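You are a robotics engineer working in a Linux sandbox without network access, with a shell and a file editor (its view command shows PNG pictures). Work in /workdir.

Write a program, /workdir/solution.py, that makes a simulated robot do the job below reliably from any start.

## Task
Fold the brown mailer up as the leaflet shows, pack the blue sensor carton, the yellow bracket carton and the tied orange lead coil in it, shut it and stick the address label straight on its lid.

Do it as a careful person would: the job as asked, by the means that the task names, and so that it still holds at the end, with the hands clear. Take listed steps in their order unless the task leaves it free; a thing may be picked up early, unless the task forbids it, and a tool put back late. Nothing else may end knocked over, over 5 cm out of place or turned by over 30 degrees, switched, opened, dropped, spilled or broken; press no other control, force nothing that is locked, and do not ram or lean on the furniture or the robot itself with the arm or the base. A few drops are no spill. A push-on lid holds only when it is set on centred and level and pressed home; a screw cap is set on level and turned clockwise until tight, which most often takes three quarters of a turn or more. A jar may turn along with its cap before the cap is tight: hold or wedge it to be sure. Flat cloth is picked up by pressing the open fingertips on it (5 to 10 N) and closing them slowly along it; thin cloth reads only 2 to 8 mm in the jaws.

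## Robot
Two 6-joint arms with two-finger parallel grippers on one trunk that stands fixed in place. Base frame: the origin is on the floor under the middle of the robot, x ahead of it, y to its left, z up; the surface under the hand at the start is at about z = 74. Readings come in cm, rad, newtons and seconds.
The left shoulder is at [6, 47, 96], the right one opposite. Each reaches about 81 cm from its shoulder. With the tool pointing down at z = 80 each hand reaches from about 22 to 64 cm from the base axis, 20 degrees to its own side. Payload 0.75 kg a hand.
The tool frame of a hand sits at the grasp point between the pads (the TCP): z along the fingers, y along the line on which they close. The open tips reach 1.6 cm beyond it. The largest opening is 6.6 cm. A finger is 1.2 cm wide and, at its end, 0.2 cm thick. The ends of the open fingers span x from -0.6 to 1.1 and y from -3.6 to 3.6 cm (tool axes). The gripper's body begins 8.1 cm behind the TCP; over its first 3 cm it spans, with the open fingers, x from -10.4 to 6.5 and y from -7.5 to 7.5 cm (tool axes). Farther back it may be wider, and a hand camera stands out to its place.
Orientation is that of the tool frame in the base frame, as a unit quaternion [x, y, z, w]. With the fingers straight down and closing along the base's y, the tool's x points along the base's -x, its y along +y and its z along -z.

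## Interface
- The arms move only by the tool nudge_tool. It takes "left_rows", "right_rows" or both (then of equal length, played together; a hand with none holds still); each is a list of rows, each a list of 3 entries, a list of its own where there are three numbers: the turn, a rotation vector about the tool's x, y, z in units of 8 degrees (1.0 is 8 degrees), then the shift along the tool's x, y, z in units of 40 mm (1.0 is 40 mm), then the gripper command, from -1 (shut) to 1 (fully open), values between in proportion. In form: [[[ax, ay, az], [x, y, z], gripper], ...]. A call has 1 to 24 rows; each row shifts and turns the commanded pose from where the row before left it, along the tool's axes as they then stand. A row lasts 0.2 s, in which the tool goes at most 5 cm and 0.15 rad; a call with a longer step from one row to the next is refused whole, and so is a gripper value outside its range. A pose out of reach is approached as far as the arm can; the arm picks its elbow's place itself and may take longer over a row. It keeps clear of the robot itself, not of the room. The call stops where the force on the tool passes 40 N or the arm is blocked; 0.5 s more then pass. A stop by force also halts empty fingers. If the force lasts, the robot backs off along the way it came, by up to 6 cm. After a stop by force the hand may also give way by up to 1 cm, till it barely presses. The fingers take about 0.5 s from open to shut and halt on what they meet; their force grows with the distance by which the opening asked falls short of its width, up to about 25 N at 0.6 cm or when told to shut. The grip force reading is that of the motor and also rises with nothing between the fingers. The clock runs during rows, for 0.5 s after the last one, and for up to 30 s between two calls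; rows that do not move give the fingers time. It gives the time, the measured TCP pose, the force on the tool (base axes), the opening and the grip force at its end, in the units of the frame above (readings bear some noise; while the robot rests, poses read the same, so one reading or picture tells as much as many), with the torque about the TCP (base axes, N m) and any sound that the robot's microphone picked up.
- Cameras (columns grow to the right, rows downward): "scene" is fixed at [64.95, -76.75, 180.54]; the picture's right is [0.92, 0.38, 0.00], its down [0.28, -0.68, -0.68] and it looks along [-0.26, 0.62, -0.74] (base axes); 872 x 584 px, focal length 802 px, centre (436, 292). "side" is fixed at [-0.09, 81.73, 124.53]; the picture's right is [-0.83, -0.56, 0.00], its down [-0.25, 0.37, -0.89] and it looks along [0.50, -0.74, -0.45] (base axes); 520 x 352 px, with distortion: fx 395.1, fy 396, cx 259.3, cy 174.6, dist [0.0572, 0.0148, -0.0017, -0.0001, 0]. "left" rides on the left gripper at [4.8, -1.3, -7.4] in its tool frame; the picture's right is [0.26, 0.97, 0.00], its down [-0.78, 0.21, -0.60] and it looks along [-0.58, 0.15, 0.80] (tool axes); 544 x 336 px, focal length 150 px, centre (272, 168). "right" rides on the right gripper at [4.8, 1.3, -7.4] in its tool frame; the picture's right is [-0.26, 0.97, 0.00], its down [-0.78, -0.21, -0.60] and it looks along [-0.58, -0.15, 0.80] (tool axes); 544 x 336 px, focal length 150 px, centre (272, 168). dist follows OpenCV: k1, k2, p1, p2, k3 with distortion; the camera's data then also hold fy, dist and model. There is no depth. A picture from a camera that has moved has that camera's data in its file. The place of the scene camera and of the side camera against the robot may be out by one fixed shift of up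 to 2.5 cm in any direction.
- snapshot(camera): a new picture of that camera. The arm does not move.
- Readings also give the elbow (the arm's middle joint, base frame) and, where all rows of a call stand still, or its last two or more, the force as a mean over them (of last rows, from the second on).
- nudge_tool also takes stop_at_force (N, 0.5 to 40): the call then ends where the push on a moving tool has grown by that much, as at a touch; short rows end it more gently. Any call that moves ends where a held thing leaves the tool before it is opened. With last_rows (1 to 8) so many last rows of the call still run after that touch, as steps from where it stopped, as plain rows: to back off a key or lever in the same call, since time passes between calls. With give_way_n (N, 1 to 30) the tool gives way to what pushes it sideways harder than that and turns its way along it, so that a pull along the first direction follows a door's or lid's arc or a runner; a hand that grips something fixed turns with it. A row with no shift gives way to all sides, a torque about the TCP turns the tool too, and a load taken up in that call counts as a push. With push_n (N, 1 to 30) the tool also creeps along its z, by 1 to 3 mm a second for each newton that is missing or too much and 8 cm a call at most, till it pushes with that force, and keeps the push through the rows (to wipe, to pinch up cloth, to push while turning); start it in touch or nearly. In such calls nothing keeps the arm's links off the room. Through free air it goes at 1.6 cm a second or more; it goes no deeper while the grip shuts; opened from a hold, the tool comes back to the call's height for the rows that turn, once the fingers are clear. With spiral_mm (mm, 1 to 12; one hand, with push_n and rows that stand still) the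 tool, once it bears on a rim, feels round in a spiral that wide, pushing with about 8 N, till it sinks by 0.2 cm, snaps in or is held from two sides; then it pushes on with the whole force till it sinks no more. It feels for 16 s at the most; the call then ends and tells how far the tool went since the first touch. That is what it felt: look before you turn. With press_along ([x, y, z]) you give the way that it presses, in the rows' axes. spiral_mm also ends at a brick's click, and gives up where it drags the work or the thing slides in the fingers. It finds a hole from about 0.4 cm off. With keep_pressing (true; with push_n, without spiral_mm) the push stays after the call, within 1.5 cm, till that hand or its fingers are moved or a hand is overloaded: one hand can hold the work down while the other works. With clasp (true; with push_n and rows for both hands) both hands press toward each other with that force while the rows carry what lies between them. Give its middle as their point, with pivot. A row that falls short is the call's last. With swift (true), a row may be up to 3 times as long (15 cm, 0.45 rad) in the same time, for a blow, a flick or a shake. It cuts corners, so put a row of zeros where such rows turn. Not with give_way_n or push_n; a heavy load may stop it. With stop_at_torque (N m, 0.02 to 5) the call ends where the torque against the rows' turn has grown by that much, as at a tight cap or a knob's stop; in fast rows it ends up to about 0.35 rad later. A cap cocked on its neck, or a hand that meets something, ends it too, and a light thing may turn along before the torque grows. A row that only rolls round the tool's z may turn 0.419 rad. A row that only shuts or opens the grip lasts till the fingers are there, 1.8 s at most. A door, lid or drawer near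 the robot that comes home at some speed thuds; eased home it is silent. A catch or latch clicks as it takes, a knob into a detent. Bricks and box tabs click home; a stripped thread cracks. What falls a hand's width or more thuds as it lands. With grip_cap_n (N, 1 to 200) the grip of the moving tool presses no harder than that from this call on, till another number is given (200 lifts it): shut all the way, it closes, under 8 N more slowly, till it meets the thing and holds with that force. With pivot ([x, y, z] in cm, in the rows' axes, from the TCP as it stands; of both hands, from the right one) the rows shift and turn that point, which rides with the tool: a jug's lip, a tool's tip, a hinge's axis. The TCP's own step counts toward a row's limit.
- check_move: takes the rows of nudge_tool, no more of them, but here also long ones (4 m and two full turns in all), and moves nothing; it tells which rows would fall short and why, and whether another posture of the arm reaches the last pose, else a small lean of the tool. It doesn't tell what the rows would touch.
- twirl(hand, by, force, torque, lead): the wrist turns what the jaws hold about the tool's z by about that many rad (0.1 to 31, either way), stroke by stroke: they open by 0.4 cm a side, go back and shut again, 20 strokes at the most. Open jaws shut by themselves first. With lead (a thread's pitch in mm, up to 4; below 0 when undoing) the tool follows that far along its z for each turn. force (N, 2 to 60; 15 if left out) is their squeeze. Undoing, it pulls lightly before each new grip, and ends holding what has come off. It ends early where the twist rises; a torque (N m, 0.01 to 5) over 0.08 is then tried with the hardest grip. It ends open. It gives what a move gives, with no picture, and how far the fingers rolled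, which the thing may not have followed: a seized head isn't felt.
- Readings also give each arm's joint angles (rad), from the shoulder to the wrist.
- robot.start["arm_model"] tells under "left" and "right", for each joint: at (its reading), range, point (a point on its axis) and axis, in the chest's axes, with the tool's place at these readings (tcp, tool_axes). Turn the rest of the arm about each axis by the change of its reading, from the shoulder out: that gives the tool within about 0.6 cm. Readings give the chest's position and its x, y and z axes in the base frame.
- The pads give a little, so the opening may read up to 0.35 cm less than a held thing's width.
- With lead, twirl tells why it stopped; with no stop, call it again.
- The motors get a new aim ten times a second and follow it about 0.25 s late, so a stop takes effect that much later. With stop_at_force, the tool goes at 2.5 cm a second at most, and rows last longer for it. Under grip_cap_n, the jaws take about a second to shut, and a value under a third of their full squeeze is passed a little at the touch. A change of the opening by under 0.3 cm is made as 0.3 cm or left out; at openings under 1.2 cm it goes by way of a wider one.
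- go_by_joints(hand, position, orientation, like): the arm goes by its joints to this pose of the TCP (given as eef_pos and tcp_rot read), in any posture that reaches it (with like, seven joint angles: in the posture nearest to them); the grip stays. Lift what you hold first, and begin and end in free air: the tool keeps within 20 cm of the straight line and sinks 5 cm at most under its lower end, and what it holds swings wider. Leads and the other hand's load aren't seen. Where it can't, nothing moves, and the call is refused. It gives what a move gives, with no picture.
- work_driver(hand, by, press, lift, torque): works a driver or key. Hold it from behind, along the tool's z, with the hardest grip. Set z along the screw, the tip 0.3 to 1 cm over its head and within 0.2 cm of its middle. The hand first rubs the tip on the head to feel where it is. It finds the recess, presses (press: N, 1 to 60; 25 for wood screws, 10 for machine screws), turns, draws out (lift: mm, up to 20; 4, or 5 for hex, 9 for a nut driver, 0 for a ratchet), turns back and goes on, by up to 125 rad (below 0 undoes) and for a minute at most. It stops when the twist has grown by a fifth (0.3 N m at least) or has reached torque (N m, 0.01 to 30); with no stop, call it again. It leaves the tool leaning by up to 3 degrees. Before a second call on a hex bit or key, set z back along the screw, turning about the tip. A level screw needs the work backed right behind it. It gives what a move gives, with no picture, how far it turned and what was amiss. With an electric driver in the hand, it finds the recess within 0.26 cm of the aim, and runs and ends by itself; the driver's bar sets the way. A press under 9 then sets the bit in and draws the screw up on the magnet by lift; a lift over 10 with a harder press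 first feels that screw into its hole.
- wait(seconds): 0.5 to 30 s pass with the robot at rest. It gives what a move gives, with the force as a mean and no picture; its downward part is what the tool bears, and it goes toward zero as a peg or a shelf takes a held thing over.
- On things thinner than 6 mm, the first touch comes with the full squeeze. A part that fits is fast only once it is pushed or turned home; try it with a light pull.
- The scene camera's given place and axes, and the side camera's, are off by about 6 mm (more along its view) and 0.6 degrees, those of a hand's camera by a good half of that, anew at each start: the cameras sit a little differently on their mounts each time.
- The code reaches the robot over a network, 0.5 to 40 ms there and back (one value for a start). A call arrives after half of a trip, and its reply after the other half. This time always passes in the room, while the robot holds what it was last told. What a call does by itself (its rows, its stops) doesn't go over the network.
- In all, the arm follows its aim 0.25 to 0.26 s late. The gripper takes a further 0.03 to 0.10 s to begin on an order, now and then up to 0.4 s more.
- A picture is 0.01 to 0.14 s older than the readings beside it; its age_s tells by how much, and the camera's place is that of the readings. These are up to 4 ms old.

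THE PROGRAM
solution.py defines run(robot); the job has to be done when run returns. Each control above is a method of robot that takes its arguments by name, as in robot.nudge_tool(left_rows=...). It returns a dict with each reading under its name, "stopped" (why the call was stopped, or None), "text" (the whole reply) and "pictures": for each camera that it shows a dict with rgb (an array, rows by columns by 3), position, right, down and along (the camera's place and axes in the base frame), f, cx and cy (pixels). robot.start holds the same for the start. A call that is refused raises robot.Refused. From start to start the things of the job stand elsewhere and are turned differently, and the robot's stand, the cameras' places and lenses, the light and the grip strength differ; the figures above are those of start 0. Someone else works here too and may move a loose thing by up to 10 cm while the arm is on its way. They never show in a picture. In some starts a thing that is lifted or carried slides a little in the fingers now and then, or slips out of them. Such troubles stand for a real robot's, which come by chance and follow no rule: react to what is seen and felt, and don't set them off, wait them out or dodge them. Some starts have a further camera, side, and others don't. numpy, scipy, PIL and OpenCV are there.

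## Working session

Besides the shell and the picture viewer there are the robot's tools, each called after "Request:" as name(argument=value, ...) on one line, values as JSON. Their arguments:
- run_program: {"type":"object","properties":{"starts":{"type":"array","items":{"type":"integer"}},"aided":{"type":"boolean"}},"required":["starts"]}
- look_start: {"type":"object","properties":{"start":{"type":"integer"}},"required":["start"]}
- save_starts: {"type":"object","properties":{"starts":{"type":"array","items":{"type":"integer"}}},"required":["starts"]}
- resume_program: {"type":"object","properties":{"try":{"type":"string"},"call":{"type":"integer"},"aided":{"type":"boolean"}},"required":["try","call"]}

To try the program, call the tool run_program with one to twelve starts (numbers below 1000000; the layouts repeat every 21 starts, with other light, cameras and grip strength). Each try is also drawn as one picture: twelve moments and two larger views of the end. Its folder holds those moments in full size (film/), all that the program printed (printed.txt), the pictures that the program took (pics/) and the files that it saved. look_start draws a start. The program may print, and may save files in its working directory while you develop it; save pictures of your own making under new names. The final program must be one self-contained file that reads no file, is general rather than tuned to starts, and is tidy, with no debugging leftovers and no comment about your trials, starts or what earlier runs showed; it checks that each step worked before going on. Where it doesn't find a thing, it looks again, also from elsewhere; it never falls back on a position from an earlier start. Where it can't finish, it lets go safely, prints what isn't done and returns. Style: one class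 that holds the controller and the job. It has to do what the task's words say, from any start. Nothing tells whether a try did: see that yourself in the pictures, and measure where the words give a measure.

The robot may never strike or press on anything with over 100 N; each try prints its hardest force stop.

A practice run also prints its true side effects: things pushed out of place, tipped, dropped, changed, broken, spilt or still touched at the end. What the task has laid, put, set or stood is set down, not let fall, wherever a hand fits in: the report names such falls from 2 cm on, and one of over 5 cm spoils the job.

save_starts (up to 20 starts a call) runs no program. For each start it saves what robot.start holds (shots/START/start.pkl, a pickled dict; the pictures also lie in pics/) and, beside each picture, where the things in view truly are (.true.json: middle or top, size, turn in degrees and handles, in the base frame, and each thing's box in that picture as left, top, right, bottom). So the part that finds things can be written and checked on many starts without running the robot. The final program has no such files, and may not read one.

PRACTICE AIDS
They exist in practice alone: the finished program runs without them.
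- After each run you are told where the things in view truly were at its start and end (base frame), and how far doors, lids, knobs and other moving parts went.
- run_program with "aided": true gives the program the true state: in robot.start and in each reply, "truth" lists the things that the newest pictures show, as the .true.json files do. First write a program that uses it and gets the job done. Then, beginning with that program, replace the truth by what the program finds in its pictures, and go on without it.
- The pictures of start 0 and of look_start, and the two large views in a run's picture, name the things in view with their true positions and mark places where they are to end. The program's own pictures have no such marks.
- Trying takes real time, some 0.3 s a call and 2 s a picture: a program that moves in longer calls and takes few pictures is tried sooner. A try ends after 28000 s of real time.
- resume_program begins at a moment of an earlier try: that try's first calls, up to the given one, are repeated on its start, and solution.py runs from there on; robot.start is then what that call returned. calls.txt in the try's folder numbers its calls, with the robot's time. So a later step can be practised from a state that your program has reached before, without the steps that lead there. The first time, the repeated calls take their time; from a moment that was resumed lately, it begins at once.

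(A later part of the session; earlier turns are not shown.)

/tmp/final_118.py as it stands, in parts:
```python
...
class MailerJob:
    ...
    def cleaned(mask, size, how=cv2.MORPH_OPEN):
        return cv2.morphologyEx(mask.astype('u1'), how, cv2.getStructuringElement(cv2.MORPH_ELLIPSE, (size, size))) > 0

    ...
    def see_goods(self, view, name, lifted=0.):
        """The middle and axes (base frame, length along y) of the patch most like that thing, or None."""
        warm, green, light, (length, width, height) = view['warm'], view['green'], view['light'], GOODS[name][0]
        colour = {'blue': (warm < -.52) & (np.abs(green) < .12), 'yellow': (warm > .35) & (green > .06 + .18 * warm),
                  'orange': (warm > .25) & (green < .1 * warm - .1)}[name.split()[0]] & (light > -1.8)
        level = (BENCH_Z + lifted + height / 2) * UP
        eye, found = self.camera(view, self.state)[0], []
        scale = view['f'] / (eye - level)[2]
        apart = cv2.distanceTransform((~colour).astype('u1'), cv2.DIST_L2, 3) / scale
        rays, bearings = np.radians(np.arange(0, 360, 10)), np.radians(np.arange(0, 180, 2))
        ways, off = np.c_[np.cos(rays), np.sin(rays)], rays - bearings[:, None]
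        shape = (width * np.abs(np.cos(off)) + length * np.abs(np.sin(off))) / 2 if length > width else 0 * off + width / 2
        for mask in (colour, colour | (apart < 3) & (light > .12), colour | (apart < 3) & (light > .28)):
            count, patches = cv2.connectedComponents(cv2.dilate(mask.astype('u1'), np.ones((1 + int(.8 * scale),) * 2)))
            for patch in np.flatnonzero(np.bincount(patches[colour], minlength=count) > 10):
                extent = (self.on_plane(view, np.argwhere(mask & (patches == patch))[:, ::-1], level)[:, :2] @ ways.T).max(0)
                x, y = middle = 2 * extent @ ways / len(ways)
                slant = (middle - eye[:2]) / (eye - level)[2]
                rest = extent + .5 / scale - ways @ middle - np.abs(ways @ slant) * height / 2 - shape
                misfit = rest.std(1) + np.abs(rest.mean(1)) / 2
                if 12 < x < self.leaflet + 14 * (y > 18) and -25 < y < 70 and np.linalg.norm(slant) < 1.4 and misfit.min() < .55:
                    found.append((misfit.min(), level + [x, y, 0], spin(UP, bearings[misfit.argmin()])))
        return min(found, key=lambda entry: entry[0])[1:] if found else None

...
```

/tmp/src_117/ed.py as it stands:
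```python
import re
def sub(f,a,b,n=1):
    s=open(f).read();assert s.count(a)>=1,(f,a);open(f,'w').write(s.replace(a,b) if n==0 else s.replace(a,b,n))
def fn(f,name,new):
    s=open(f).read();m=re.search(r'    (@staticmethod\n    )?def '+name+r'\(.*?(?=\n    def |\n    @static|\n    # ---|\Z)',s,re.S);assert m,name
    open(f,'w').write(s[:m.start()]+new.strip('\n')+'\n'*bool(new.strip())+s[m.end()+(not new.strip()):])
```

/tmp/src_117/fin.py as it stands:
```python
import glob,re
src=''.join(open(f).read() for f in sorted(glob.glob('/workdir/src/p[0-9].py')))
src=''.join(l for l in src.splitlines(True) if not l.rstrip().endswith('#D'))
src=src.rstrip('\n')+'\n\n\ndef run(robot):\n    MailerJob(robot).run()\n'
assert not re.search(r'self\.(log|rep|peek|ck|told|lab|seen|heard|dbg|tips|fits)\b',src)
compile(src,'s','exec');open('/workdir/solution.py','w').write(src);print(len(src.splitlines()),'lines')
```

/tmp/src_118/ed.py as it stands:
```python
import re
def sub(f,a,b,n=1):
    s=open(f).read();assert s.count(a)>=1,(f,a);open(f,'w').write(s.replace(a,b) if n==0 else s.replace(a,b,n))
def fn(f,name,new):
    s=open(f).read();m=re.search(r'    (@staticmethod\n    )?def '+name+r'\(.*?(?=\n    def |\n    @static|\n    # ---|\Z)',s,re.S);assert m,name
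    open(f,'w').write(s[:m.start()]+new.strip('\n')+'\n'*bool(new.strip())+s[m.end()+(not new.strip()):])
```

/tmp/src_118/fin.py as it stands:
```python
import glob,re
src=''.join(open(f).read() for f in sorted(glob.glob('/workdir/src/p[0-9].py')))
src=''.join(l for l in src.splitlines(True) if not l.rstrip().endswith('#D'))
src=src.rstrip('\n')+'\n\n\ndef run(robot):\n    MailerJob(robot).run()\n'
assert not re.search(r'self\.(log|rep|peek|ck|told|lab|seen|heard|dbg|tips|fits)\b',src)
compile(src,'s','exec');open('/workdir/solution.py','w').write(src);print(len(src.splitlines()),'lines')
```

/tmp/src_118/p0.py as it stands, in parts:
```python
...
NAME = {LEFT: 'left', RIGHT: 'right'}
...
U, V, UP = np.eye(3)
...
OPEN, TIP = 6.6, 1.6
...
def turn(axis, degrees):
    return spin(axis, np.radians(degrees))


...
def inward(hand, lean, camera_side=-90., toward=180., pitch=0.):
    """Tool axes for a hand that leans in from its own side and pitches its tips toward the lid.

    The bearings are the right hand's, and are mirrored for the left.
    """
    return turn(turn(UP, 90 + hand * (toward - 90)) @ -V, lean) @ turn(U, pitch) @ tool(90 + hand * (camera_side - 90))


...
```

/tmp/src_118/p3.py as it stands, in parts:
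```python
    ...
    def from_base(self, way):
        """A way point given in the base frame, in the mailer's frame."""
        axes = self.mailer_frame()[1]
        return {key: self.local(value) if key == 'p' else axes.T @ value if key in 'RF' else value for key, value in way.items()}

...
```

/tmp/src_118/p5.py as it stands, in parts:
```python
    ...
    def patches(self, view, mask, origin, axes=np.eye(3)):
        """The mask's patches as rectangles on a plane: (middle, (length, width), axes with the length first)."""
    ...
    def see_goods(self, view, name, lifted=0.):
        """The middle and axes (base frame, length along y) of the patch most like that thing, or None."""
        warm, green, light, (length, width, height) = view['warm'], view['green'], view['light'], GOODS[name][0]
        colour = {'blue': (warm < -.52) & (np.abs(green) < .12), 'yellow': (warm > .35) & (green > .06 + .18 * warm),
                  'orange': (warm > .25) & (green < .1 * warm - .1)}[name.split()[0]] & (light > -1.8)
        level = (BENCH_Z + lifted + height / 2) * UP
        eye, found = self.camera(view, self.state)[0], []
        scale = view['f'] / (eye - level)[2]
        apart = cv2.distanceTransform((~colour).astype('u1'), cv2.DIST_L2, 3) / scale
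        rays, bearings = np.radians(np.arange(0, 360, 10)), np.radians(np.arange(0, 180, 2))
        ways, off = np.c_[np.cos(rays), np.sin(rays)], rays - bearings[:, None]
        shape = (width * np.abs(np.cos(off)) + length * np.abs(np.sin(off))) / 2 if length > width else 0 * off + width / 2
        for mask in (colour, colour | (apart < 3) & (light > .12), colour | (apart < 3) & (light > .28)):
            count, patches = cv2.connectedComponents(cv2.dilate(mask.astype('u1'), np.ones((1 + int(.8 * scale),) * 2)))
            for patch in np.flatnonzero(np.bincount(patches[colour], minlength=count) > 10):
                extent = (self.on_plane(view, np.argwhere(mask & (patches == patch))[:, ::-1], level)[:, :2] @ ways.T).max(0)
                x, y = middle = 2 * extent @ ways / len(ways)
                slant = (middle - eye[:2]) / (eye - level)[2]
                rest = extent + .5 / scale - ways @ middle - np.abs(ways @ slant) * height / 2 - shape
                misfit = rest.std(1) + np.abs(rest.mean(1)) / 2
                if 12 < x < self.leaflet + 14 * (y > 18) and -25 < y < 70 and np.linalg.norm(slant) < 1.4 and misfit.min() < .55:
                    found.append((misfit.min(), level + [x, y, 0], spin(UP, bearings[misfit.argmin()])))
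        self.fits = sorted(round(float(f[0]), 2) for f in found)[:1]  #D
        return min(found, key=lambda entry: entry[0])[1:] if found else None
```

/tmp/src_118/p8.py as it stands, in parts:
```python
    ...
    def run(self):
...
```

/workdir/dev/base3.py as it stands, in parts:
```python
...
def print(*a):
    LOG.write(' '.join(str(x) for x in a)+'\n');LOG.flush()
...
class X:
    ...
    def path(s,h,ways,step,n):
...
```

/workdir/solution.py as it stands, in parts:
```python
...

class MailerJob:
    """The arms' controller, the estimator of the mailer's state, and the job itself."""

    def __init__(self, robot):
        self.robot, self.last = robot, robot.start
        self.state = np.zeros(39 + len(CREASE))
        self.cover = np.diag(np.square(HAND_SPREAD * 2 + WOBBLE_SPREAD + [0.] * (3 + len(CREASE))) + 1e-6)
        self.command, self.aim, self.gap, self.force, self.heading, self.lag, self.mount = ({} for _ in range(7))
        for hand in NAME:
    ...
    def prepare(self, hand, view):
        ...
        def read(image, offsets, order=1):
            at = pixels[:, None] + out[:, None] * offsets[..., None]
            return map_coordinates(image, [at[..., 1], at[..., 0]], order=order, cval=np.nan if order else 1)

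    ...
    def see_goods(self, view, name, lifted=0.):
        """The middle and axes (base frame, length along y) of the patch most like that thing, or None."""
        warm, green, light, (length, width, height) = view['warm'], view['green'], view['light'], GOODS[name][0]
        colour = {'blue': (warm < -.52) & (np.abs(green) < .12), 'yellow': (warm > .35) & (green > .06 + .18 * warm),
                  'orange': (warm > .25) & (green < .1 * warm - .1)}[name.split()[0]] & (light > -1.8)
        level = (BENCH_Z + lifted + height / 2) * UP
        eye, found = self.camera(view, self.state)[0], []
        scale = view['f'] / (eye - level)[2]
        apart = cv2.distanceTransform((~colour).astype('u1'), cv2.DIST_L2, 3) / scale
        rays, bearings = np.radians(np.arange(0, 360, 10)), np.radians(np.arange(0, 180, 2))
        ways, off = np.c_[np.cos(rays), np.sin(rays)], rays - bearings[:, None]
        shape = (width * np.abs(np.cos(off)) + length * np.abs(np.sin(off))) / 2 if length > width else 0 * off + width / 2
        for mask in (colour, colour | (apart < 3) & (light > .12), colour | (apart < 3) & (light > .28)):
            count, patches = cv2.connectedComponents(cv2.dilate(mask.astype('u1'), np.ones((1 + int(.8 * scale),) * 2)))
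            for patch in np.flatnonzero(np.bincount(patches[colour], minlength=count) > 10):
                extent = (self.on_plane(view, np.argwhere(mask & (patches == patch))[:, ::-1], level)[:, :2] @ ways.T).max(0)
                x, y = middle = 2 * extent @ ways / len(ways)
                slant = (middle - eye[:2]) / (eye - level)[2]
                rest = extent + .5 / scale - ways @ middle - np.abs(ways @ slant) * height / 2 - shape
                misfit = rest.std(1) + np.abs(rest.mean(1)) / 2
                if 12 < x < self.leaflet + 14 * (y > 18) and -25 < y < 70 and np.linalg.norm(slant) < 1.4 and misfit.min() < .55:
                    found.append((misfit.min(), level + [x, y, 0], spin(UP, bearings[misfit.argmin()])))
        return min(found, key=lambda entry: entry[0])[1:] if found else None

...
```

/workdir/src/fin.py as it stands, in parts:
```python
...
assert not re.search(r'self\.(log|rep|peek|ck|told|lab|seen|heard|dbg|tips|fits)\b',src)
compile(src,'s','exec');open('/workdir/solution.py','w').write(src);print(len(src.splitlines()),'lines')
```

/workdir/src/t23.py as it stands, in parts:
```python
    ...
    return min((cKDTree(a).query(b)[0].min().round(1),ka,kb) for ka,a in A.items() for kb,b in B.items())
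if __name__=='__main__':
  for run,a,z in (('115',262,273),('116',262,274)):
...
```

View /workdir/v/s.png

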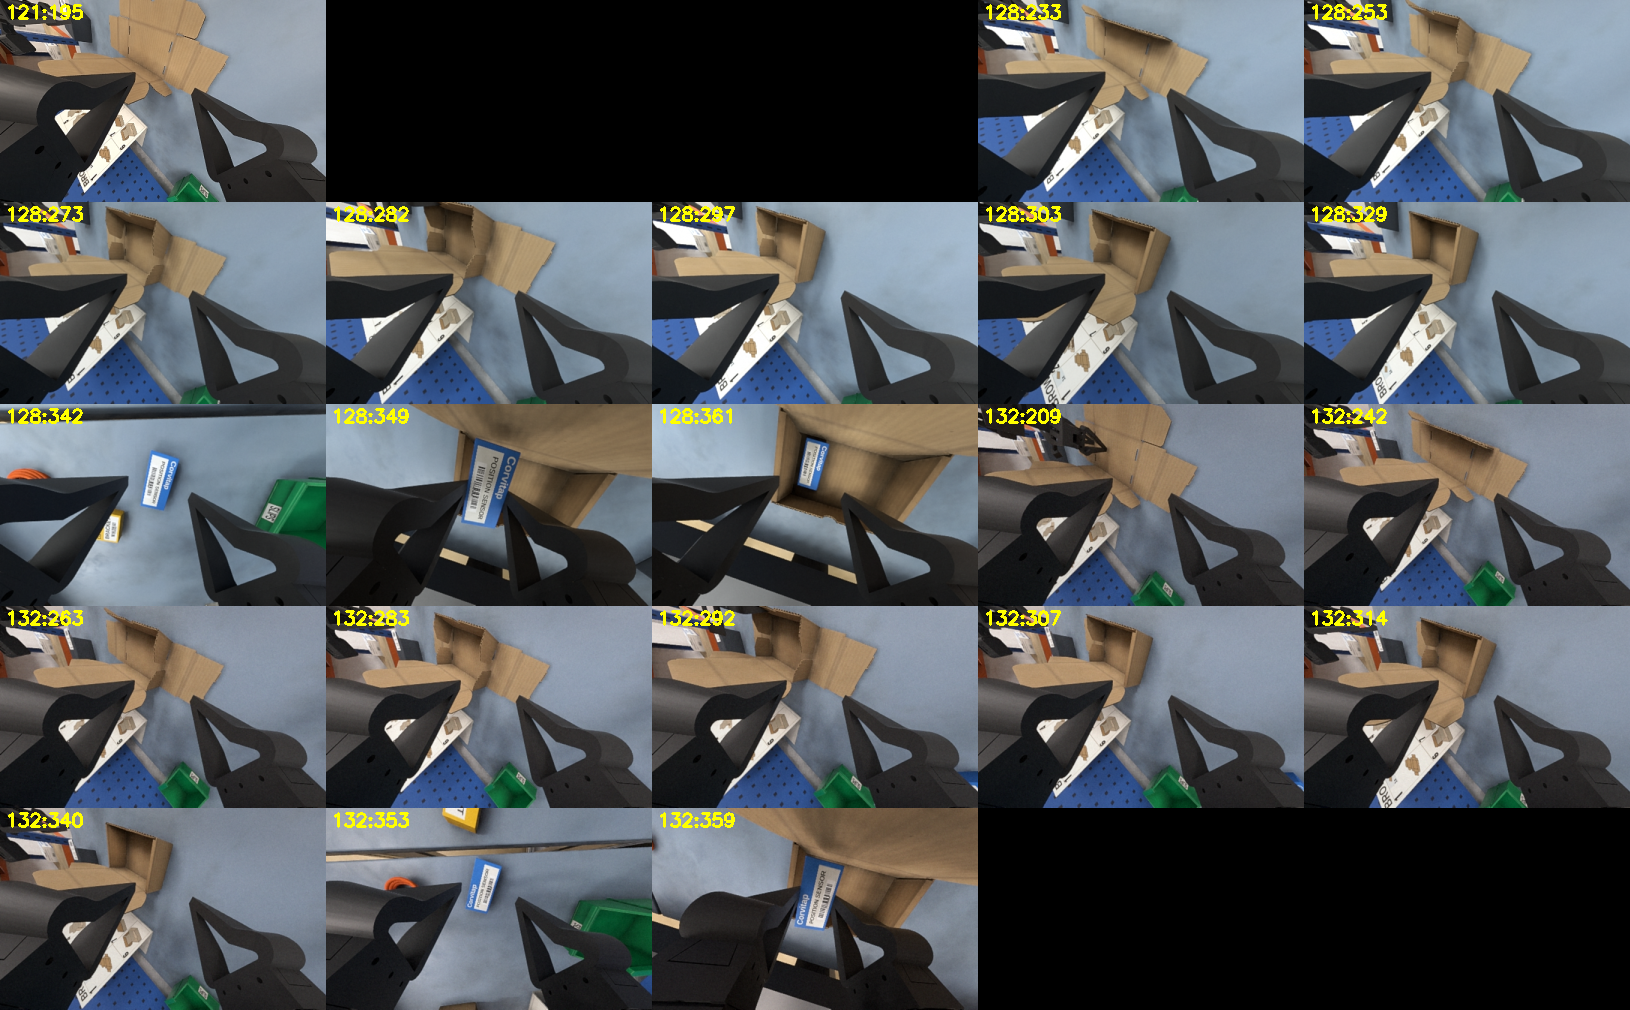

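```bash
cd /workdir; cat > /tmp/sheet.py <<'EOF'
import glob,cv2,numpy as np
def pics(run,a,b):
    out=[]
    for f in sorted(glob.glob(f'/workdir/runs/{run}/pics/*_left.png'),key=lambda s:int(s.split('/')[-1].split('_')[0])):
        n=int(f.split('/')[-1].split('_')[0])
        if a<=n<=b:
            im=cv2.resize(cv2.imread(f),None,fx=.55,fy=.55,interpolation=cv2.INTER_AREA);cv2.putText(im,f'{run[-3:]}:{n}',(5,18),0,.6,(0,255,255),2);out.append(im)
    return out
ims=pics('118_start121',190,250)[:4]
ims+=[ims[0]*0]
a=pics('119_start128',362,440)[:8];ims+=a+[ims[0]*0]*(10-len(a))
ims+=pics('119_start132',360,450)[:10]
while len(ims)%5: ims.append(ims[0]*0)
cv2.imwrite('/workdir/v/s.png',np.vstack([np.hstack(ims[i:i+5]) for i in range(0,len(ims),5)]))
EOF
python3 /tmp/sheet.py
```

```text
(no output)
```

View /workdir/v/s.png

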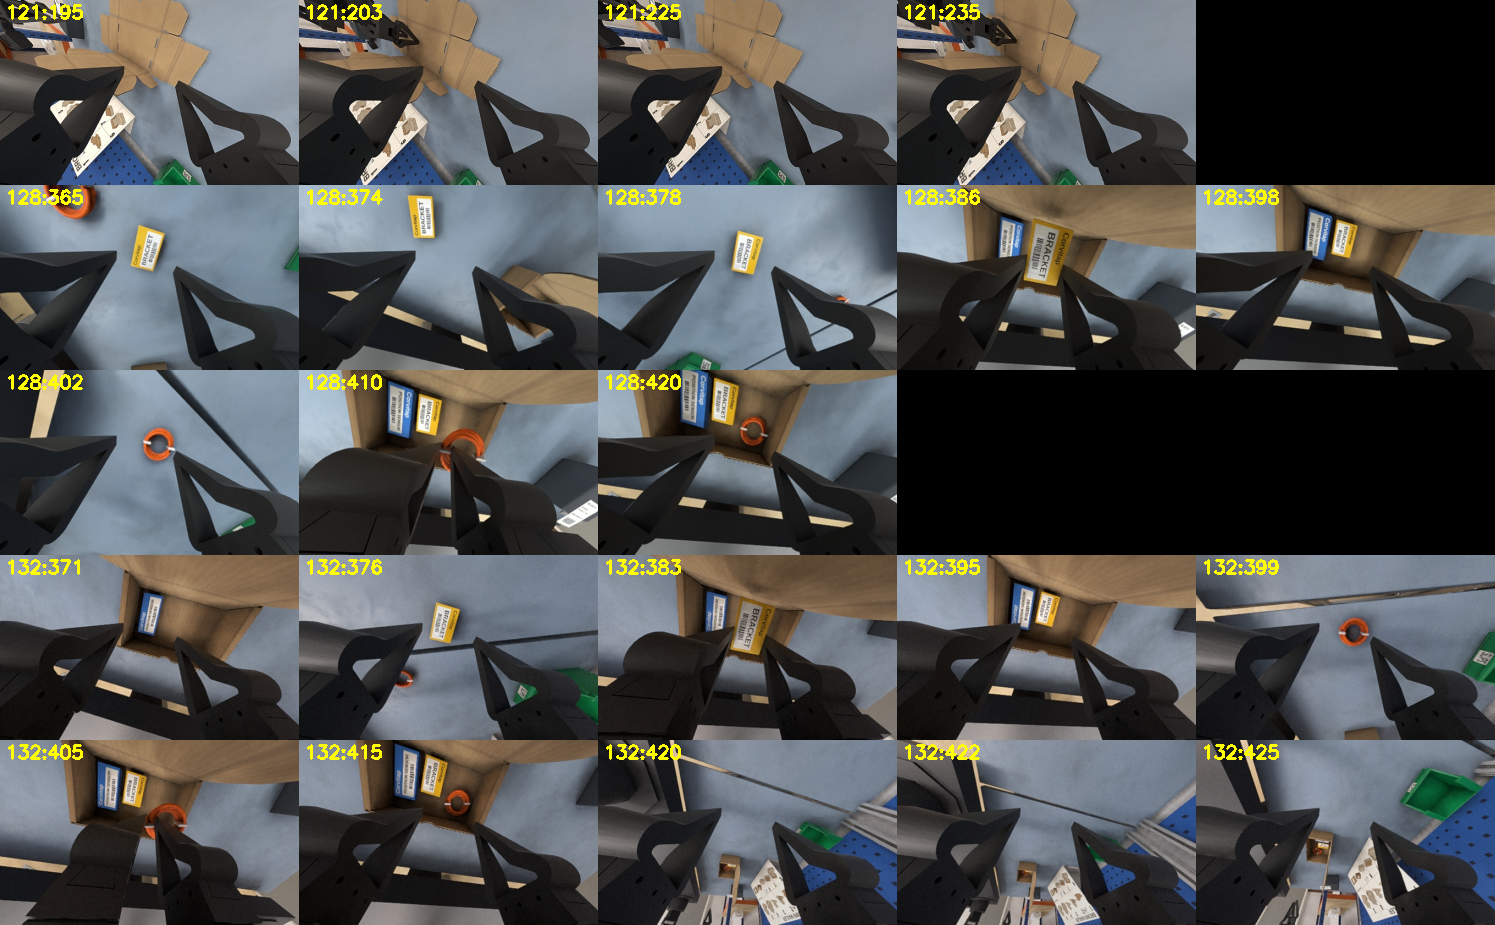

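```bash
cd /workdir; cat > /tmp/c132.py <<'EOF'
import sys,json,glob,cv2,numpy as np,pickle
sys.path.insert(0,'/workdir')
src=open('/workdir/solution.py').read().replace("                if 12 < x < self.leaflet","                print('    cand',round(x,1),round(y,1),misfit.min().round(2),np.linalg.norm(slant).round(2),(mask & (patches == patch)).sum())\n                if 12 < x < self.leaflet")
g={};exec(src,g)
def load(f):
    d=json.load(open(f[:-4]+'.json'));d['rgb']=cv2.imread(f)[...,::-1];return d
run=sys.argv[1]
class R: pass
r=R();st=pickle.load(open(glob.glob('/workdir/shots/*/start.pkl')[0],'rb'));r.start=st
j=g['MailerJob'](r);j.leaflet=65
j.prepare(-1,load(f'/workdir/runs/{run}/pics/000_left.png'))
for n in sys.argv[3:]:
    v=j.prepare(-1,load(f'/workdir/runs/{run}/pics/{n}_left.png'))
    name=[k for k in g['GOODS'] if k.startswith(sys.argv[2])][0]
    s=j.see_goods(v,name);print(n,None if s is None else s[0].round(1))
    if n==sys.argv[3]:
        m=(v['warm']>.25)&(v['green']<.1*v['warm']-.1)&(v['light']>-1.8)
        im=v['rgb'][...,::-1].copy();im2=im.copy();im2[m]=(0,255,0)
        cv2.imwrite('/workdir/v/s.png',cv2.resize(np.hstack([im[30:190,190:390],im2[30:190,190:390]]),None,fx=3,fy=3,interpolation=cv2.INTER_NEAREST))
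EOF
python3 /tmp/c132.py 119_start132 orange 415 420 422 425 2>&1 | tail -60; rm -rf /workdir/__pycache__
```

```text
    cand 37.7 -2.9 0.8 0.23 1344
    cand 37.7 -2.9 0.8 0.23 1362
    cand 37.7 -2.9 0.8 0.23 1344
415 None
    cand 39.0 -5.2 0.51 1.88 108
    cand 80.2 -89.2 8.44 4.67 316
    cand 54.4 -142.2 19.94 6.15 59
    cand 40.5 -3.5 1.43 1.83 157
    cand 92.7 -91.2 23.24 4.86 645
    cand 54.1 -170.7 60.71 7.03 539
    cand 39.0 -5.2 0.51 1.88 108
    cand 91.3 -88.4 19.95 4.76 558
    cand 54.4 -142.2 19.94 6.15 59
420 None
    cand 38.9 -5.5 0.55 2.15 89
    cand 80.0 -91.9 8.97 5.01 300
    cand 54.4 -144.8 22.09 6.5 54
    cand 39.3 -5.1 0.34 2.13 92
    cand 93.8 -95.3 26.62 5.24 655
    cand 52.8 -181.7 66.14 7.64 522
    cand 38.9 -5.5 0.55 2.15 89
    cand 92.1 -92.6 21.97 5.14 550
    cand 54.4 -144.8 22.09 6.5 54
422 None
    cand 38.1 -4.5 0.51 1.32 216
    cand 73.6 -82.9 10.27 3.84 470
    cand 52.1 -123.5 13.46 5.0 46
    cand 39.1 -1.5 1.78 1.22 351
    cand 81.7 -79.9 14.61 3.82 745
    cand 46.8 -142.9 38.98 5.59 565
    cand 39.5 -2.5 1.68 1.25 273
    cand 80.9 -79.0 14.08 3.79 666
    cand 52.1 -123.5 13.46 5.0 46
425 [38.1 -4.5 74.8]
```

View /workdir/v/s.png

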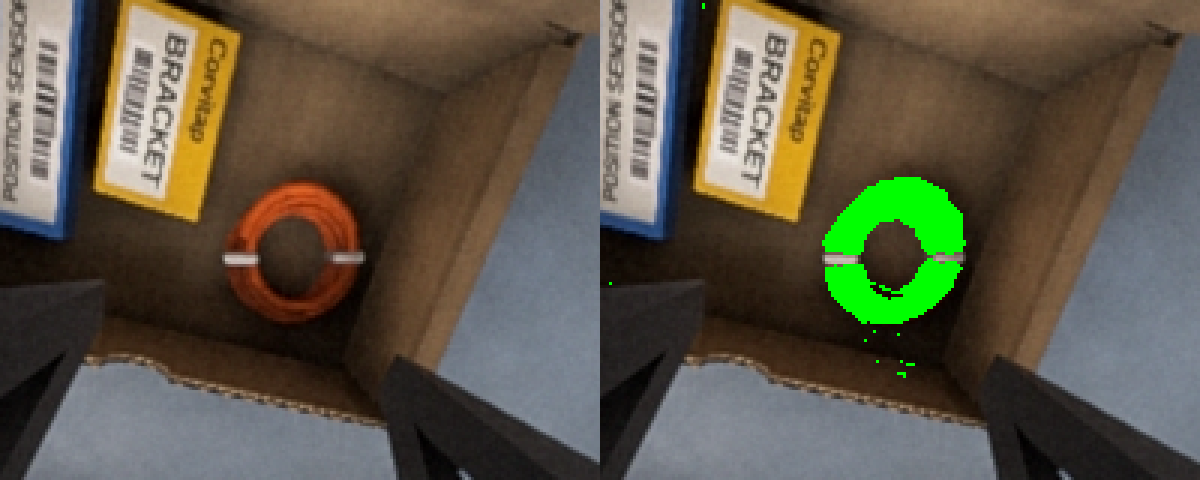

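```bash
cd /workdir; cat > /tmp/cmp.py <<'EOF'
import sys,json,glob,cv2,numpy as np,pickle
from multiprocessing import Pool
cv2.setNumThreads(1)
old=open('/tmp/final_118.py').read().replace("return min(found, key=lambda entry: entry[0])[1:] if found","return min(found, key=lambda entry: entry[0]) if found")
new=old.replace("for mask in (colour, colour | (apart < 3) & (light > .12)","for mask in (colour, self.cleaned(colour, 3), colour | (apart < 3) & (light > .12)")
assert new!=old
G=[{},{}];exec(old,G[0]);exec(new,G[1])
def load(f):
    d=json.load(open(f[:-4]+'.json'));d['rgb']=cv2.imread(f)[...,::-1];return d
class R: pass
def one(run):
    r=R();r.start=pickle.load(open(glob.glob('/workdir/shots/*/start.pkl')[0],'rb'))
    J=[g['MailerJob'](r) for g in G];out=[];n=0
    for j in J: j.leaflet=65;j.prepare(-1,load(run+'/pics/000_left.png'))
    for f in sorted(glob.glob(run+'/pics/*_left.png')):
        v=J[0].prepare(-1,load(f))
        for name in G[0]['GOODS']:
            a,b=[j.see_goods(v,name) for j in J];n+=a is not None
            if b is not None and (a is None or np.linalg.norm(a[1]-b[1])>.35):
                out.append((run[-3:],f[-12:-9],name[:4],None if a is None else (round(a[0],2),a[1][:2].round(1).tolist()),(round(b[0],2),b[1][:2].round(1).tolist())))
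    return n,out
if __name__=='__main__':
    res=Pool(4).map(one,sorted(glob.glob('/workdir/runs/11[89]_*')))
    print(sum(r[0] for r in res))
    for r in res:
        for o in r[1]: print(*[str(x).replace('np.float64','') for x in o])
EOF
nproc; time python3 /tmp/cmp.py > /tmp/cmp.txt; wc -l /tmp/cmp.txt; head -70 /tmp/cmp.txt
```

```text
2
0 /tmp/cmp.txtmultiprocessing.pool.RemoteTraceback: 
"""
Traceback (most recent call last):
  File "/tmp/cmp.py", line 18, in one
    a,b=[j.see_goods(v,name) for j in J];n+=a is not None
         ~~~~~~~~~~~^^^^^^^^
  File "<string>", line 1063, in see_goods
ValueError: zero-size array to reduction operation maximum which has no identity
"""

The above exception was the direct cause of the following exception:

Traceback (most recent call last):
  File "/tmp/cmp.py", line 23, in <module>
    res=Pool(4).map(one,sorted(glob.glob('/workdir/runs/11[89]_*')))
ValueError: zero-size array to reduction operation maximum which has no identity

real	0m2.433s
user	0m4.124s
sys	0m0.217s
```

```bash
cd /workdir; sed -i 's/^assert new!=old/new=new.replace("np.bincount(patches[colour], minlength","np.bincount(patches[colour \& mask], minlength")\nassert new!=old/; s/Pool(4)/Pool(2)/' /tmp/cmp.py; time python3 /tmp/cmp.py > /tmp/cmp.txt; wc -l /tmp/cmp.txt; head -60 /tmp/cmp.txt
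```

```text
2 /tmp/cmp.txt
751
132 415 oran None ((0.19), [38.5, -2.5])
real	0m51.315s
user	1m34.672s
sys	0m0.627s
```

```bash
cd /workdir/src; cat > /tmp/e1.py <<'EOF'
exec(open('/workdir/src/ed.py').read())
sub('p5.py',"        for mask in (colour, colour | (apart < 3) & (light > .12), colour | (apart < 3) & (light > .28)):",
 "        for mask in (colour, self.cleaned(colour, 3), colour | (apart < 3) & (light > .12), colour | (apart < 3) & (light > .28)):")
sub('p5.py',"np.bincount(patches[colour], minlength","np.bincount(patches[colour & mask], minlength")
EOF
python3 /tmp/e1.py; python3 fin.py; cp /workdir/solution.py /tmp/before_wrap.py; awk 'length>140 {print FILENAME":"FNR": "$0}' p[0-8].py | grep -v '#D$'
```

```text
1693 lines
p0.py:67: DRAG_SPOTS = np.array([(s * u, v, 0.) for s in NAME for u, v in ((18.5, -2.5), (18.5, 2.5), (12, -3), (12, 3), (11.5, 8.3), (11.3, -8.3), (6, -8.7),
p1.py:59:             self.last = self.robot.go_by_joints(hand=NAME[hand], position=point.tolist(), like=list(self.last[NAME[hand] + '_joint angles']),
p3.py:84:         chosen = {hand: ((-hand * paths[..., 1]).min(0) - cost - 9 * far[hand] - .1 * np.abs(paths[-1, :, 0] - x)).argmax() for hand in NAME}
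p3.py:216:         return [dict(p=[hand * u, np.interp(pitch, (24, 30), (-.6, .7)), z], R=inward(hand, lean, pitch=pitch), gap=gap, finger=hand, **more)
p3.py:272:         self.move({hand: [dict(F=[0, 0, 0], rows=2), dict(gap=4.5, rows=3), dict(p=[u + .8 * hand, -2, 7], R=inward(hand, 8, pitch=27), step=1.5),
p4.py:92:             return dict(way, p=self.on_lid(lid, tuck, radius, -.7 * hand), finger=hand, gap=gap, R=frame, F=turn(U, lid + tuck) @ (-push * V))
p6.py:8:             self.move({RIGHT: [dict(p=self.tip(RIGHT) * [1, 1, 0] + 20 * UP), self.from_base(dict(self.gaze(spot, 18, tool(-90, 10)), sweep=True))]})
p6.py:56:             q = np.array([inverse(RIGHT, tip + axes @ shift - frame @ [0, 2.5, TIP], frame) for shift in ([0, 0, 0], [-2, 2, 5], [4, 0, 10])])
p6.py:62:             return self.keeps_clear(RIGHT, self.local(middle + axes @ [-5, 0, -1.3] + [-1.2, .5, -.6] - frame @ [0, 2.5, TIP]), square.T @ frame)
p6.py:84:         self.move({RIGHT: [at(-3.3, low - .2), at(-2.9, -.3), at(-2.6, .6), dict(gap=0, finger=1, rows=7), dict(rows=3)]}, step=.3, free=False)
p6.py:141:                 dict(p=spot + 1.3 * UP), dict(p=spot, rows=2), dict(F=-8 * UP), dict(rows=2), dict(p=spot + 1.3 * UP, F=[0, 0, 0], rows=2))]},
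p7.py:7:         last = [np.clip(self.goods[name][0][:2] + [0, ahead], (34, 8), (50, 64)) for name in names if name in self.goods for ahead in (6, 14)]
p7.py:165:         merit = 10 * np.minimum(clear, 6.5) - np.abs(x - np.clip(self.goods[name][0][0], 39, 50)) / 2 - y - 999 * ((y < 48) | (y > 66) | (np.abs(x - 44) > 11))
p8.py:32:         for posture in ((15, 0, 24, -90, 5), (15, 3, 20, 0, 10), (13, 0, 20, 90, 5), (15, -3, 22, 0, 15), (6, 3, 16, -90, 25), (2, -5, 20, -90, 45)):
p8.py:166:         self.move({hand: [dict(rows=3), dict(p=self.tip(hand) + 1.5 * UP, F=[0, 0, 0], rows=4), dict(p=[hand * 14, 0, 13], R=inward(hand, 40))]})
```

```bash
cd /workdir/src; cat > /tmp/e1.py <<'EOF'
exec(open('/workdir/src/ed.py').read())
def brk(f,before,after,indent):
    sub(f,before+' '+after,before+'\n'+' '*indent+after)
sub('p0.py',"""DRAG_SPOTS = np.array([(s * u, v, 0.) for s in NAME for u, v in ((18.5, -2.5), (18.5, 2.5), (12, -3), (12, 3), (11.5, 8.3), (11.3, -8.3), (6, -8.7),
                                                                (10.7, 17),""","""DRAG_SPOTS = np.array([(s * u, v, 0.) for s in NAME
                       for u, v in ((18.5, -2.5), (18.5, 2.5), (12, -3), (12, 3), (11.5, 8.3), (11.3, -8.3), (6, -8.7),
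                                    (10.7, 17),""")
brk('p1.py',"position=point.tolist(),","like=list(",48)
brk('p3.py',"np.abs(paths[-1, :, 0] - x)).argmax()","for hand in NAME}",18)
brk('p3.py',"(-.6, .7)), z], R=inward(hand, lean, pitch=pitch),","gap=gap, finger=hand, **more)",21)
brk('p3.py',"dict(gap=4.5, rows=3),","dict(p=[u + .8 * hand",26)
brk('p4.py',"finger=hand, gap=gap, R=frame,","F=turn(U, lid + tuck)",24)
brk('p6.py',"[1, 1, 0] + 20 * UP),","self.from_base(dict(self.gaze",31)
brk('p6.py',"frame @ [0, 2.5, TIP], frame)","for shift in",26)
brk('p6.py',"[-1.2, .5, -.6] - frame @ [0, 2.5, TIP]),","square.T @ frame)",36)
brk('p6.py',"dict(gap=0, finger=1, rows=7), dict(rows=3)]},","step=.3, free=False)",18)
sub('p6.py',"dict(F=-8 * UP), dict(rows=2), dict(p=spot + 1.3 * UP, F=[0, 0, 0], rows=2))]},\n                free=False)",
 "dict(F=-8 * UP), dict(rows=2),\n                dict(p=spot + 1.3 * UP, F=[0, 0, 0], rows=2))]}, free=False)")
brk('p7.py',"(34, 8), (50, 64))","for name in names",16)
sub('p7.py',"merit = 10 * np.minimum(clear, 6.5) - np.abs(x - np.clip(self.goods[name][0][0], 39, 50)) / 2 - y - 999 * ((y < 48) | (y > 66) | (np.abs(x - 44) > 11))",
 "merit = (10 * np.minimum(clear, 6.5) - np.abs(x - np.clip(self.goods[name][0][0], 39, 50)) / 2 - y\n                 - 999 * ((y < 48) | (y > 66) | (np.abs(x - 44) > 11)))")
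brk('p8.py',"(15, -3, 22, 0, 15),","(6, 3, 16",24)
brk('p8.py',"F=[0, 0, 0], rows=4),","dict(p=[hand * 14, 0, 13]",26)
EOF
python3 /tmp/e1.py; python3 fin.py; python3 - <<'EOF'
import ast
print('same code:',ast.dump(ast.parse(open('/tmp/before_wrap.py').read()))==ast.dump(ast.parse(open('/workdir/solution.py').read())))
EOF
python3 /tmp/unused.py; diff /tmp/final_118.py /workdir/solution.py | grep -c '^>'; grep -n "#" /workdir/solution.py | cut -c1-150
```

```text
1707 lines
same code: True
method unused __init__
140 0
33
21:# Arm: shoulders, links and joint ranges (rad).
28:# Per joint: its stiffness (N m / rad), the weight on the end of its link, and how far friction makes it trail, unloaded
29:# (rad) and for its load (rad / N m). SAG is the share of the weight to which the joints give way.
33:# The trunk's plate, and two points of the gripper (tool axes) with how far they must stay ahead of it.
37:# An open fingertip's corner (tool axes); in the left camera, the two borders that leave it and their normals (px).
41:# Die-cut: for each panel its parent, a point on its crease, the crease's axis and its outline.
66:# Spots by which the flat blank may be dragged, and the frame in which the mailer stands square to the robot.
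72:# While a wall is cranked over by an ear: the wall's angles, and the ear's that keep the hand off the bench.
76:# Rolling a side wall over: u and z of the inner fingertip, the tool's lean, its opening and its pitch.
84:# Pushing the tuck under the lid: its angle, the fingertip's distance from its crease, and the force that it takes.
88:# The label: its size, its height on the feeder (base frame), and its middle on the lid.
91:# The goods, in the order of packing: their size; the point where the jaws take them, and the jaws' width before and
92:# after; their place in the mailer, how far they are slid left to it, and the tool's lean there.
97:# Where the left hand has room to turn, and where both hands reach all of the folded mailer (base frame).
100:# The plan of the bench: the base-frame places of its cells.
104:# Estimator state: per hand 6 joint offsets, 3 of base shift and 6 of camera mount; then a twist of
105:# the camera that holds for one picture only, the mailer's x, y and yaw, and its crease angles.
191:    # ------------------------------------------------------------------ arms
389:    # ------------------------------------------------------------------ seeing the mailer
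626:    # ------------------------------------------------------------------ basic skills
726:    # ------------------------------------------------------------------ walls and ears
891:    # ------------------------------------------------------------------ lid
1001:    # ------------------------------------------------------------------ survey
1078:    # ------------------------------------------------------------------ label
1214:    # ------------------------------------------------------------------ goods
1427:    # ------------------------------------------------------------------ the job
```

Request:
run_program(starts=[136,137,138,139,140,141,142,143,144,145], aided=false)

```text
start 136: the program ran to its end; ended at 900 s after 483 calls; force stops 0; side effects: none; picture: runs/120_start136/film.png
truly, at the start (base frame, cm): brown mailer middle [40.4, 5.2, 74.1], turned 86.0 degrees; blue sensor carton middle [60.1, 41.3, 74.9], turned -38.0 degrees; brown mailer inside top [40.0, 5.2, 74.3], turned 86.0 degrees; yellow bracket carton middle [45.6, 39.3, 74.9], turned -128.0 degrees; tied orange lead coil middle [53.1, 30.8, 74.8], turned 115.0 degrees; address label middle [50.1, -38.3, 81.5], turned -68.0 degrees; brown mailer right inner wall middle [41.8, 23.8, 74.1], turned to 0.0 degrees (shut 90.0, open 0.0); brown mailer right wall top middle [41.6, 20.7, 74.1], turned to 0.0 degrees (shut 90.0, open 0.0); brown mailer left back ear middle [31.1, -5.6, 74.1], turned to 0.0 degrees (shut 90.0, open 0.0); brown mailer left lid wing middle [22.6, -3.8, 74.1], turned to 0.0 degrees (shut 90.0, open 0.0); brown mailer right outer wall middle [41.3, 17.4, 74.1], turned to -0.0 degrees (shut 90.0, open 0.0); brown mailer left outer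 wall middle [39.5, -7.0, 74.1], turned to -0.0 degrees (shut 90.0, open 0.0); brown mailer left wall top middle [39.2, -10.2, 74.1], turned to 0.0 degrees (shut 90.0, open 0.0); brown mailer right back ear middle [32.9, 17.3, 74.1], turned to 0.0 degrees (shut 90.0, open 0.0); brown mailer back wall middle [31.9, 5.9, 74.1], turned to -0.0 degrees (shut 90.0, open 0.0); brown mailer left inner wall middle [39.0, -13.4, 74.1], turned to 0.0 degrees (shut 90.0, open 0.0)
truly, at the end (base frame, cm): brown mailer middle [40.3, 3.4, 74.1], turned -87.0 degrees; blue sensor carton middle [40.9, 9.0, 75.2], turned 3.0 degrees; brown mailer inside top [40.7, 3.4, 74.3], turned -87.0 degrees; yellow bracket carton middle [42.0, 4.4, 75.2], turned -176.0 degrees; tied orange lead coil middle [39.4, -1.6, 75.1], turned 139.0 degrees; address label middle [40.5, 1.5, 79.9], turned -89.0 degrees; brown mailer left wall top middle [39.9, 12.4, 79.9], turned to 92.2 degrees (shut 90.0, open 0.0); brown mailer right wall top middle [40.7, -5.6, 79.9], turned to 94.4 degrees (shut 90.0, open 0.0); brown mailer left front ear middle [36.7, 12.2, 76.9], turned to 89.5 degrees (shut 90.0, open 0.0); brown mailer left outer wall middle [39.8, 12.7, 77.1], turned to 89.5 degrees (shut 90.0, open 0.0); brown mailer right front ear middle [37.5, -5.8, 76.9], turned to 89.5 degrees (shut 90.0, open 0.0); brown mailer left lid wing middle [39.9, 11.6, 77.6], turned to 88.9 degrees (shut 90.0, open 0.0); brown mailer left inner wall middle [39.9, 12.0, 77.1], turned to 87.1 degrees (shut 90.0, open 0.0); brown mailer right outer wall middle [40.7, -5.9, 77.1], turned to 89.5 degrees (shut 90.0, open 0.0); brown mailer right lid wing middle [40.7, -4.8, 77.6], turned to 88.9 degrees (shut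 90.0, open 0.0); brown mailer right inner wall middle [40.7, -5.2, 77.0], turned to 84.9 degrees (shut 90.0, open 0.0)
truly, parts that move: brown mailer right inner wall turns from 90 (shut) to 0 (open) degrees: 0 at the start, 0 to 110.3 on the way, 84.9 at the end; brown mailer right wall top turns from 90 (shut) to 0 (open) degrees: 0 at the start, -0.3 to 99.1 on the way, 94.4 at the end; brown mailer left back ear turns from 90 (shut) to 0 (open) degrees: 0 at the start, -72.2 to 143.9 on the way, 89.5 at the end; brown mailer left lid wing turns from 90 (shut) to 0 (open) degrees: 0 at the start, 0 to 93.4 on the way, 88.9 at the end; brown mailer right outer wall turns from 90 (shut) to 0 (open) degrees: -0 at the start, -3.8 to 90.5 on the way, 89.5 at the end; brown mailer left outer wall turns from 90 (shut) to 0 (open) degrees: -0 at the start, -0.3 to 90.5 on the way, 89.5 at the end; brown mailer left wall top turns from 90 (shut) to 0 (open) degrees: 0 at the start, -0.4 to 98.1 on the way, 92.2 at the end; brown mailer right back ear turns from 90 (shut) to 0 (open) degrees: 0 at the start, -74 to 148 on the way, 89.5 at the end
The mailer is folded, packed, shut and labelled.

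start 137: the program ran to its end; ended at 862 s after 456 calls; force stops 0; side effects: none; picture: runs/120_start137/film.png
truly, at the start (base frame, cm): brown mailer middle [39.1, 7.8, 74.1], turned 148.0 degrees; blue sensor carton middle [56.7, 39.7, 74.9], turned -117.0 degrees; brown mailer inside top [38.9, 7.4, 74.3], turned 148.0 degrees; yellow bracket carton middle [44.1, 42.9, 74.9], turned -64.0 degrees; tied orange lead coil middle [38.3, 30.0, 74.8], turned -44.0 degrees; address label middle [42.8, -32.4, 81.5], turned -125.0 degrees; brown mailer back wall middle [34.6, 0.5, 74.1], turned to -0.0 degrees (shut 90.0, open 0.0); brown mailer lid middle [30.2, -6.7, 74.1], turned to -0.0 degrees (shut 90.0, open 0.0); brown mailer left back ear middle [44.5, -5.4, 74.1], turned to 0.0 degrees (shut 90.0, open 0.0); brown mailer left lid wing middle [38.9, -12.1, 74.1], turned to 0.0 degrees (shut 90.0, open 0.0); brown mailer right lid wing middle [21.4, -1.3, 74.1], turned to 0.0 degrees (shut 90.0, open 0.0); brown mailer right back ear middle [24.9, 6.6, 74.1], turned to 0.0 degrees (shut 90.0, open 0.0); brown mailer tuck flap middle [26.0, -13.5, 74.1], turned to -0.0 degrees (shut 90.0, open 0.0); brown mailer left outer wall middle [49.5, 1.4, 74.1], turned to -0.0 degrees (shut 90.0, open 0.0); brown mailer left wall top middle [52.3, -0.3, 74.1], turned to 0.0 degrees (shut 90.0, open 0.0); brown mailer right outer wall middle [28.7, 14.2, 74.1], turned to -0.0 degrees (shut 90.0, open 0.0)
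truly, at the end (base frame, cm): brown mailer middle [40.4, 2.4, 74.1], turned -88.0 degrees; blue sensor carton middle [41.0, 8.0, 75.2], turned -178.0 degrees; brown mailer inside top [40.8, 2.4, 74.3], turned -88.0 degrees; yellow bracket carton middle [42.3, 3.3, 75.2], turned 1.0 degrees; tied orange lead coil middle [39.5, -2.9, 75.1], turned 99.0 degrees; address label middle [40.5, 0.2, 79.9], turned -90.0 degrees; brown mailer right wall top middle [40.6, -6.7, 79.9], turned to 93.9 degrees (shut 90.0, open 0.0); brown mailer left wall top middle [40.1, 11.4, 79.9], turned to 92.3 degrees (shut 90.0, open 0.0); brown mailer right front ear middle [37.4, -6.7, 76.9], turned to 89.5 degrees (shut 90.0, open 0.0); brown mailer right outer wall middle [40.6, -7.0, 77.1], turned to 89.5 degrees (shut 90.0, open 0.0); brown mailer left front ear middle [37.0, 11.3, 76.9], turned to 89.5 degrees (shut 90.0, open 0.0); brown mailer left outer wall middle [40.1, 11.7, 77.1], turned to 89.5 degrees (shut 90.0, open 0.0); brown mailer right lid wing middle [40.7, -5.9, 77.6], turned to 88.9 degrees (shut 90.0, open 0.0); brown mailer right inner wall middle [40.6, -6.3, 77.1], turned to 85.3 degrees (shut 90.0, open 0.0); label feeder middle [46.4, -34.9, 77.7], turned -125.0 degrees; brown mailer left lid wing middle [40.2, 10.6, 77.6], turned to 88.9 degrees (shut 90.0, open 0.0)
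truly, parts that move: brown mailer back wall turns from 90 (shut) to 0 (open) degrees: -0 at the start, -0.1 to 161.1 on the way, 91.1 at the end; brown mailer lid turns from 90 (shut) to 0 (open) degrees: -0 at the start, -0.3 to 91.4 on the way, 91.4 at the end; brown mailer left back ear turns from 90 (shut) to 0 (open) degrees: 0 at the start, -72.6 to 147.5 on the way, 89.5 at the end; brown mailer left lid wing turns from 90 (shut) to 0 (open) degrees: 0 at the start, -0.1 to 95.1 on the way, 88.9 at the end; brown mailer right lid wing turns from 90 (shut) to 0 (open) degrees: 0 at the start, 0 to 95.7 on the way, 88.9 at the end; brown mailer right back ear turns from 90 (shut) to 0 (open) degrees: 0 at the start, -74.6 to 151 on the way, 89.5 at the end; brown mailer tuck flap turns from 90 (shut) to 0 (open) degrees: -0 at the start, -0.1 to 126.3 on the way, 88.2 at the end; brown mailer left outer wall turns from 90 (shut) to 0 (open) degrees: -0 at the start, -0.3 to 90.5 on the way, 89.5 at the end
The mailer is folded, packed, shut and labelled.

start 138: the program ran to its end; ended at 883 s after 467 calls; force stops 0; side effects: none; picture: runs/120_start138/film.png
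truly, at the start (base frame, cm): brown mailer middle [39.0, -11.4, 74.1], turned -95.0 degrees; blue sensor carton middle [34.3, 25.0, 74.9], turned -61.0 degrees; brown mailer inside top [39.4, -11.4, 74.3], turned -95.0 degrees; yellow bracket carton middle [45.3, 24.0, 74.9], turned -11.0 degrees; tied orange lead coil middle [59.4, 20.6, 74.8], turned -65.0 degrees; address label middle [50.2, -33.3, 81.5], turned -85.0 degrees; brown mailer right outer wall middle [37.9, -23.6, 74.1], turned to -0.0 degrees (shut 90.0, open 0.0); brown mailer back wall middle [47.5, -12.1, 74.1], turned to -0.0 degrees (shut 90.0, open 0.0); brown mailer front wall middle [30.5, -10.7, 74.1], turned to 0.0 degrees (shut 90.0, open 0.0); brown mailer right wall top middle [37.7, -26.8, 74.1], turned to 0.0 degrees (shut 90.0, open 0.0); brown mailer right back ear middle [46.4, -23.6, 74.1], turned to 0.0 degrees (shut 90.0, open 0.0); brown mailer right front ear middle [29.6, -22.1, 74.1], turned to -0.0 degrees (shut 90.0, open 0.0); brown mailer right inner wall middle [37.4, -30.0, 74.1], turned to 0.0 degrees (shut 90.0, open 0.0); brown mailer left inner wall middle [40.5, 7.2, 74.1], turned to 0.0 degrees (shut 90.0, open 0.0); brown mailer left wall top middle [40.3, 4.0, 74.1], turned to 0.0 degrees (shut 90.0, open 0.0); brown mailer left front ear middle [31.5, 0.7, 74.1], turned to -0.0 degrees (shut 90.0, open 0.0)
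truly, at the end (base frame, cm): brown mailer middle [39.0, 3.4, 74.1], turned -88.0 degrees; blue sensor carton middle [39.6, 9.0, 75.2], turned 1.0 degrees; brown mailer inside top [39.4, 3.4, 74.3], turned -88.0 degrees; yellow bracket carton middle [41.2, 4.3, 75.2], turned -2.0 degrees; tied orange lead coil middle [37.9, -1.6, 75.1], turned 16.0 degrees; address label middle [39.4, 1.0, 79.9], turned -89.0 degrees; brown mailer left wall top middle [38.6, 12.4, 79.9], turned to 92.3 degrees (shut 90.0, open 0.0); brown mailer right wall top middle [39.4, -5.6, 79.9], turned to 93.5 degrees (shut 90.0, open 0.0); brown mailer left front ear middle [35.4, 12.3, 76.9], turned to 89.5 degrees (shut 90.0, open 0.0); brown mailer left outer wall middle [38.6, 12.8, 77.1], turned to 89.5 degrees (shut 90.0, open 0.0); brown mailer right front ear middle [36.2, -5.7, 76.9], turned to 89.5 degrees (shut 90.0, open 0.0); brown mailer left lid wing middle [38.7, 11.6, 77.6], turned to 88.9 degrees (shut 90.0, open 0.0); brown mailer left inner wall middle [38.6, 12.0, 77.1], turned to 87.0 degrees (shut 90.0, open 0.0); brown mailer right outer wall middle [39.4, -5.9, 77.1], turned to 89.5 degrees (shut 90.0, open 0.0); brown mailer right lid wing middle [39.4, -4.8, 77.6], turned to 88.9 degrees (shut 90.0, open 0.0); brown mailer right inner wall middle [39.4, -5.2, 77.1], turned to 85.8 degrees (shut 90.0, open 0.0)
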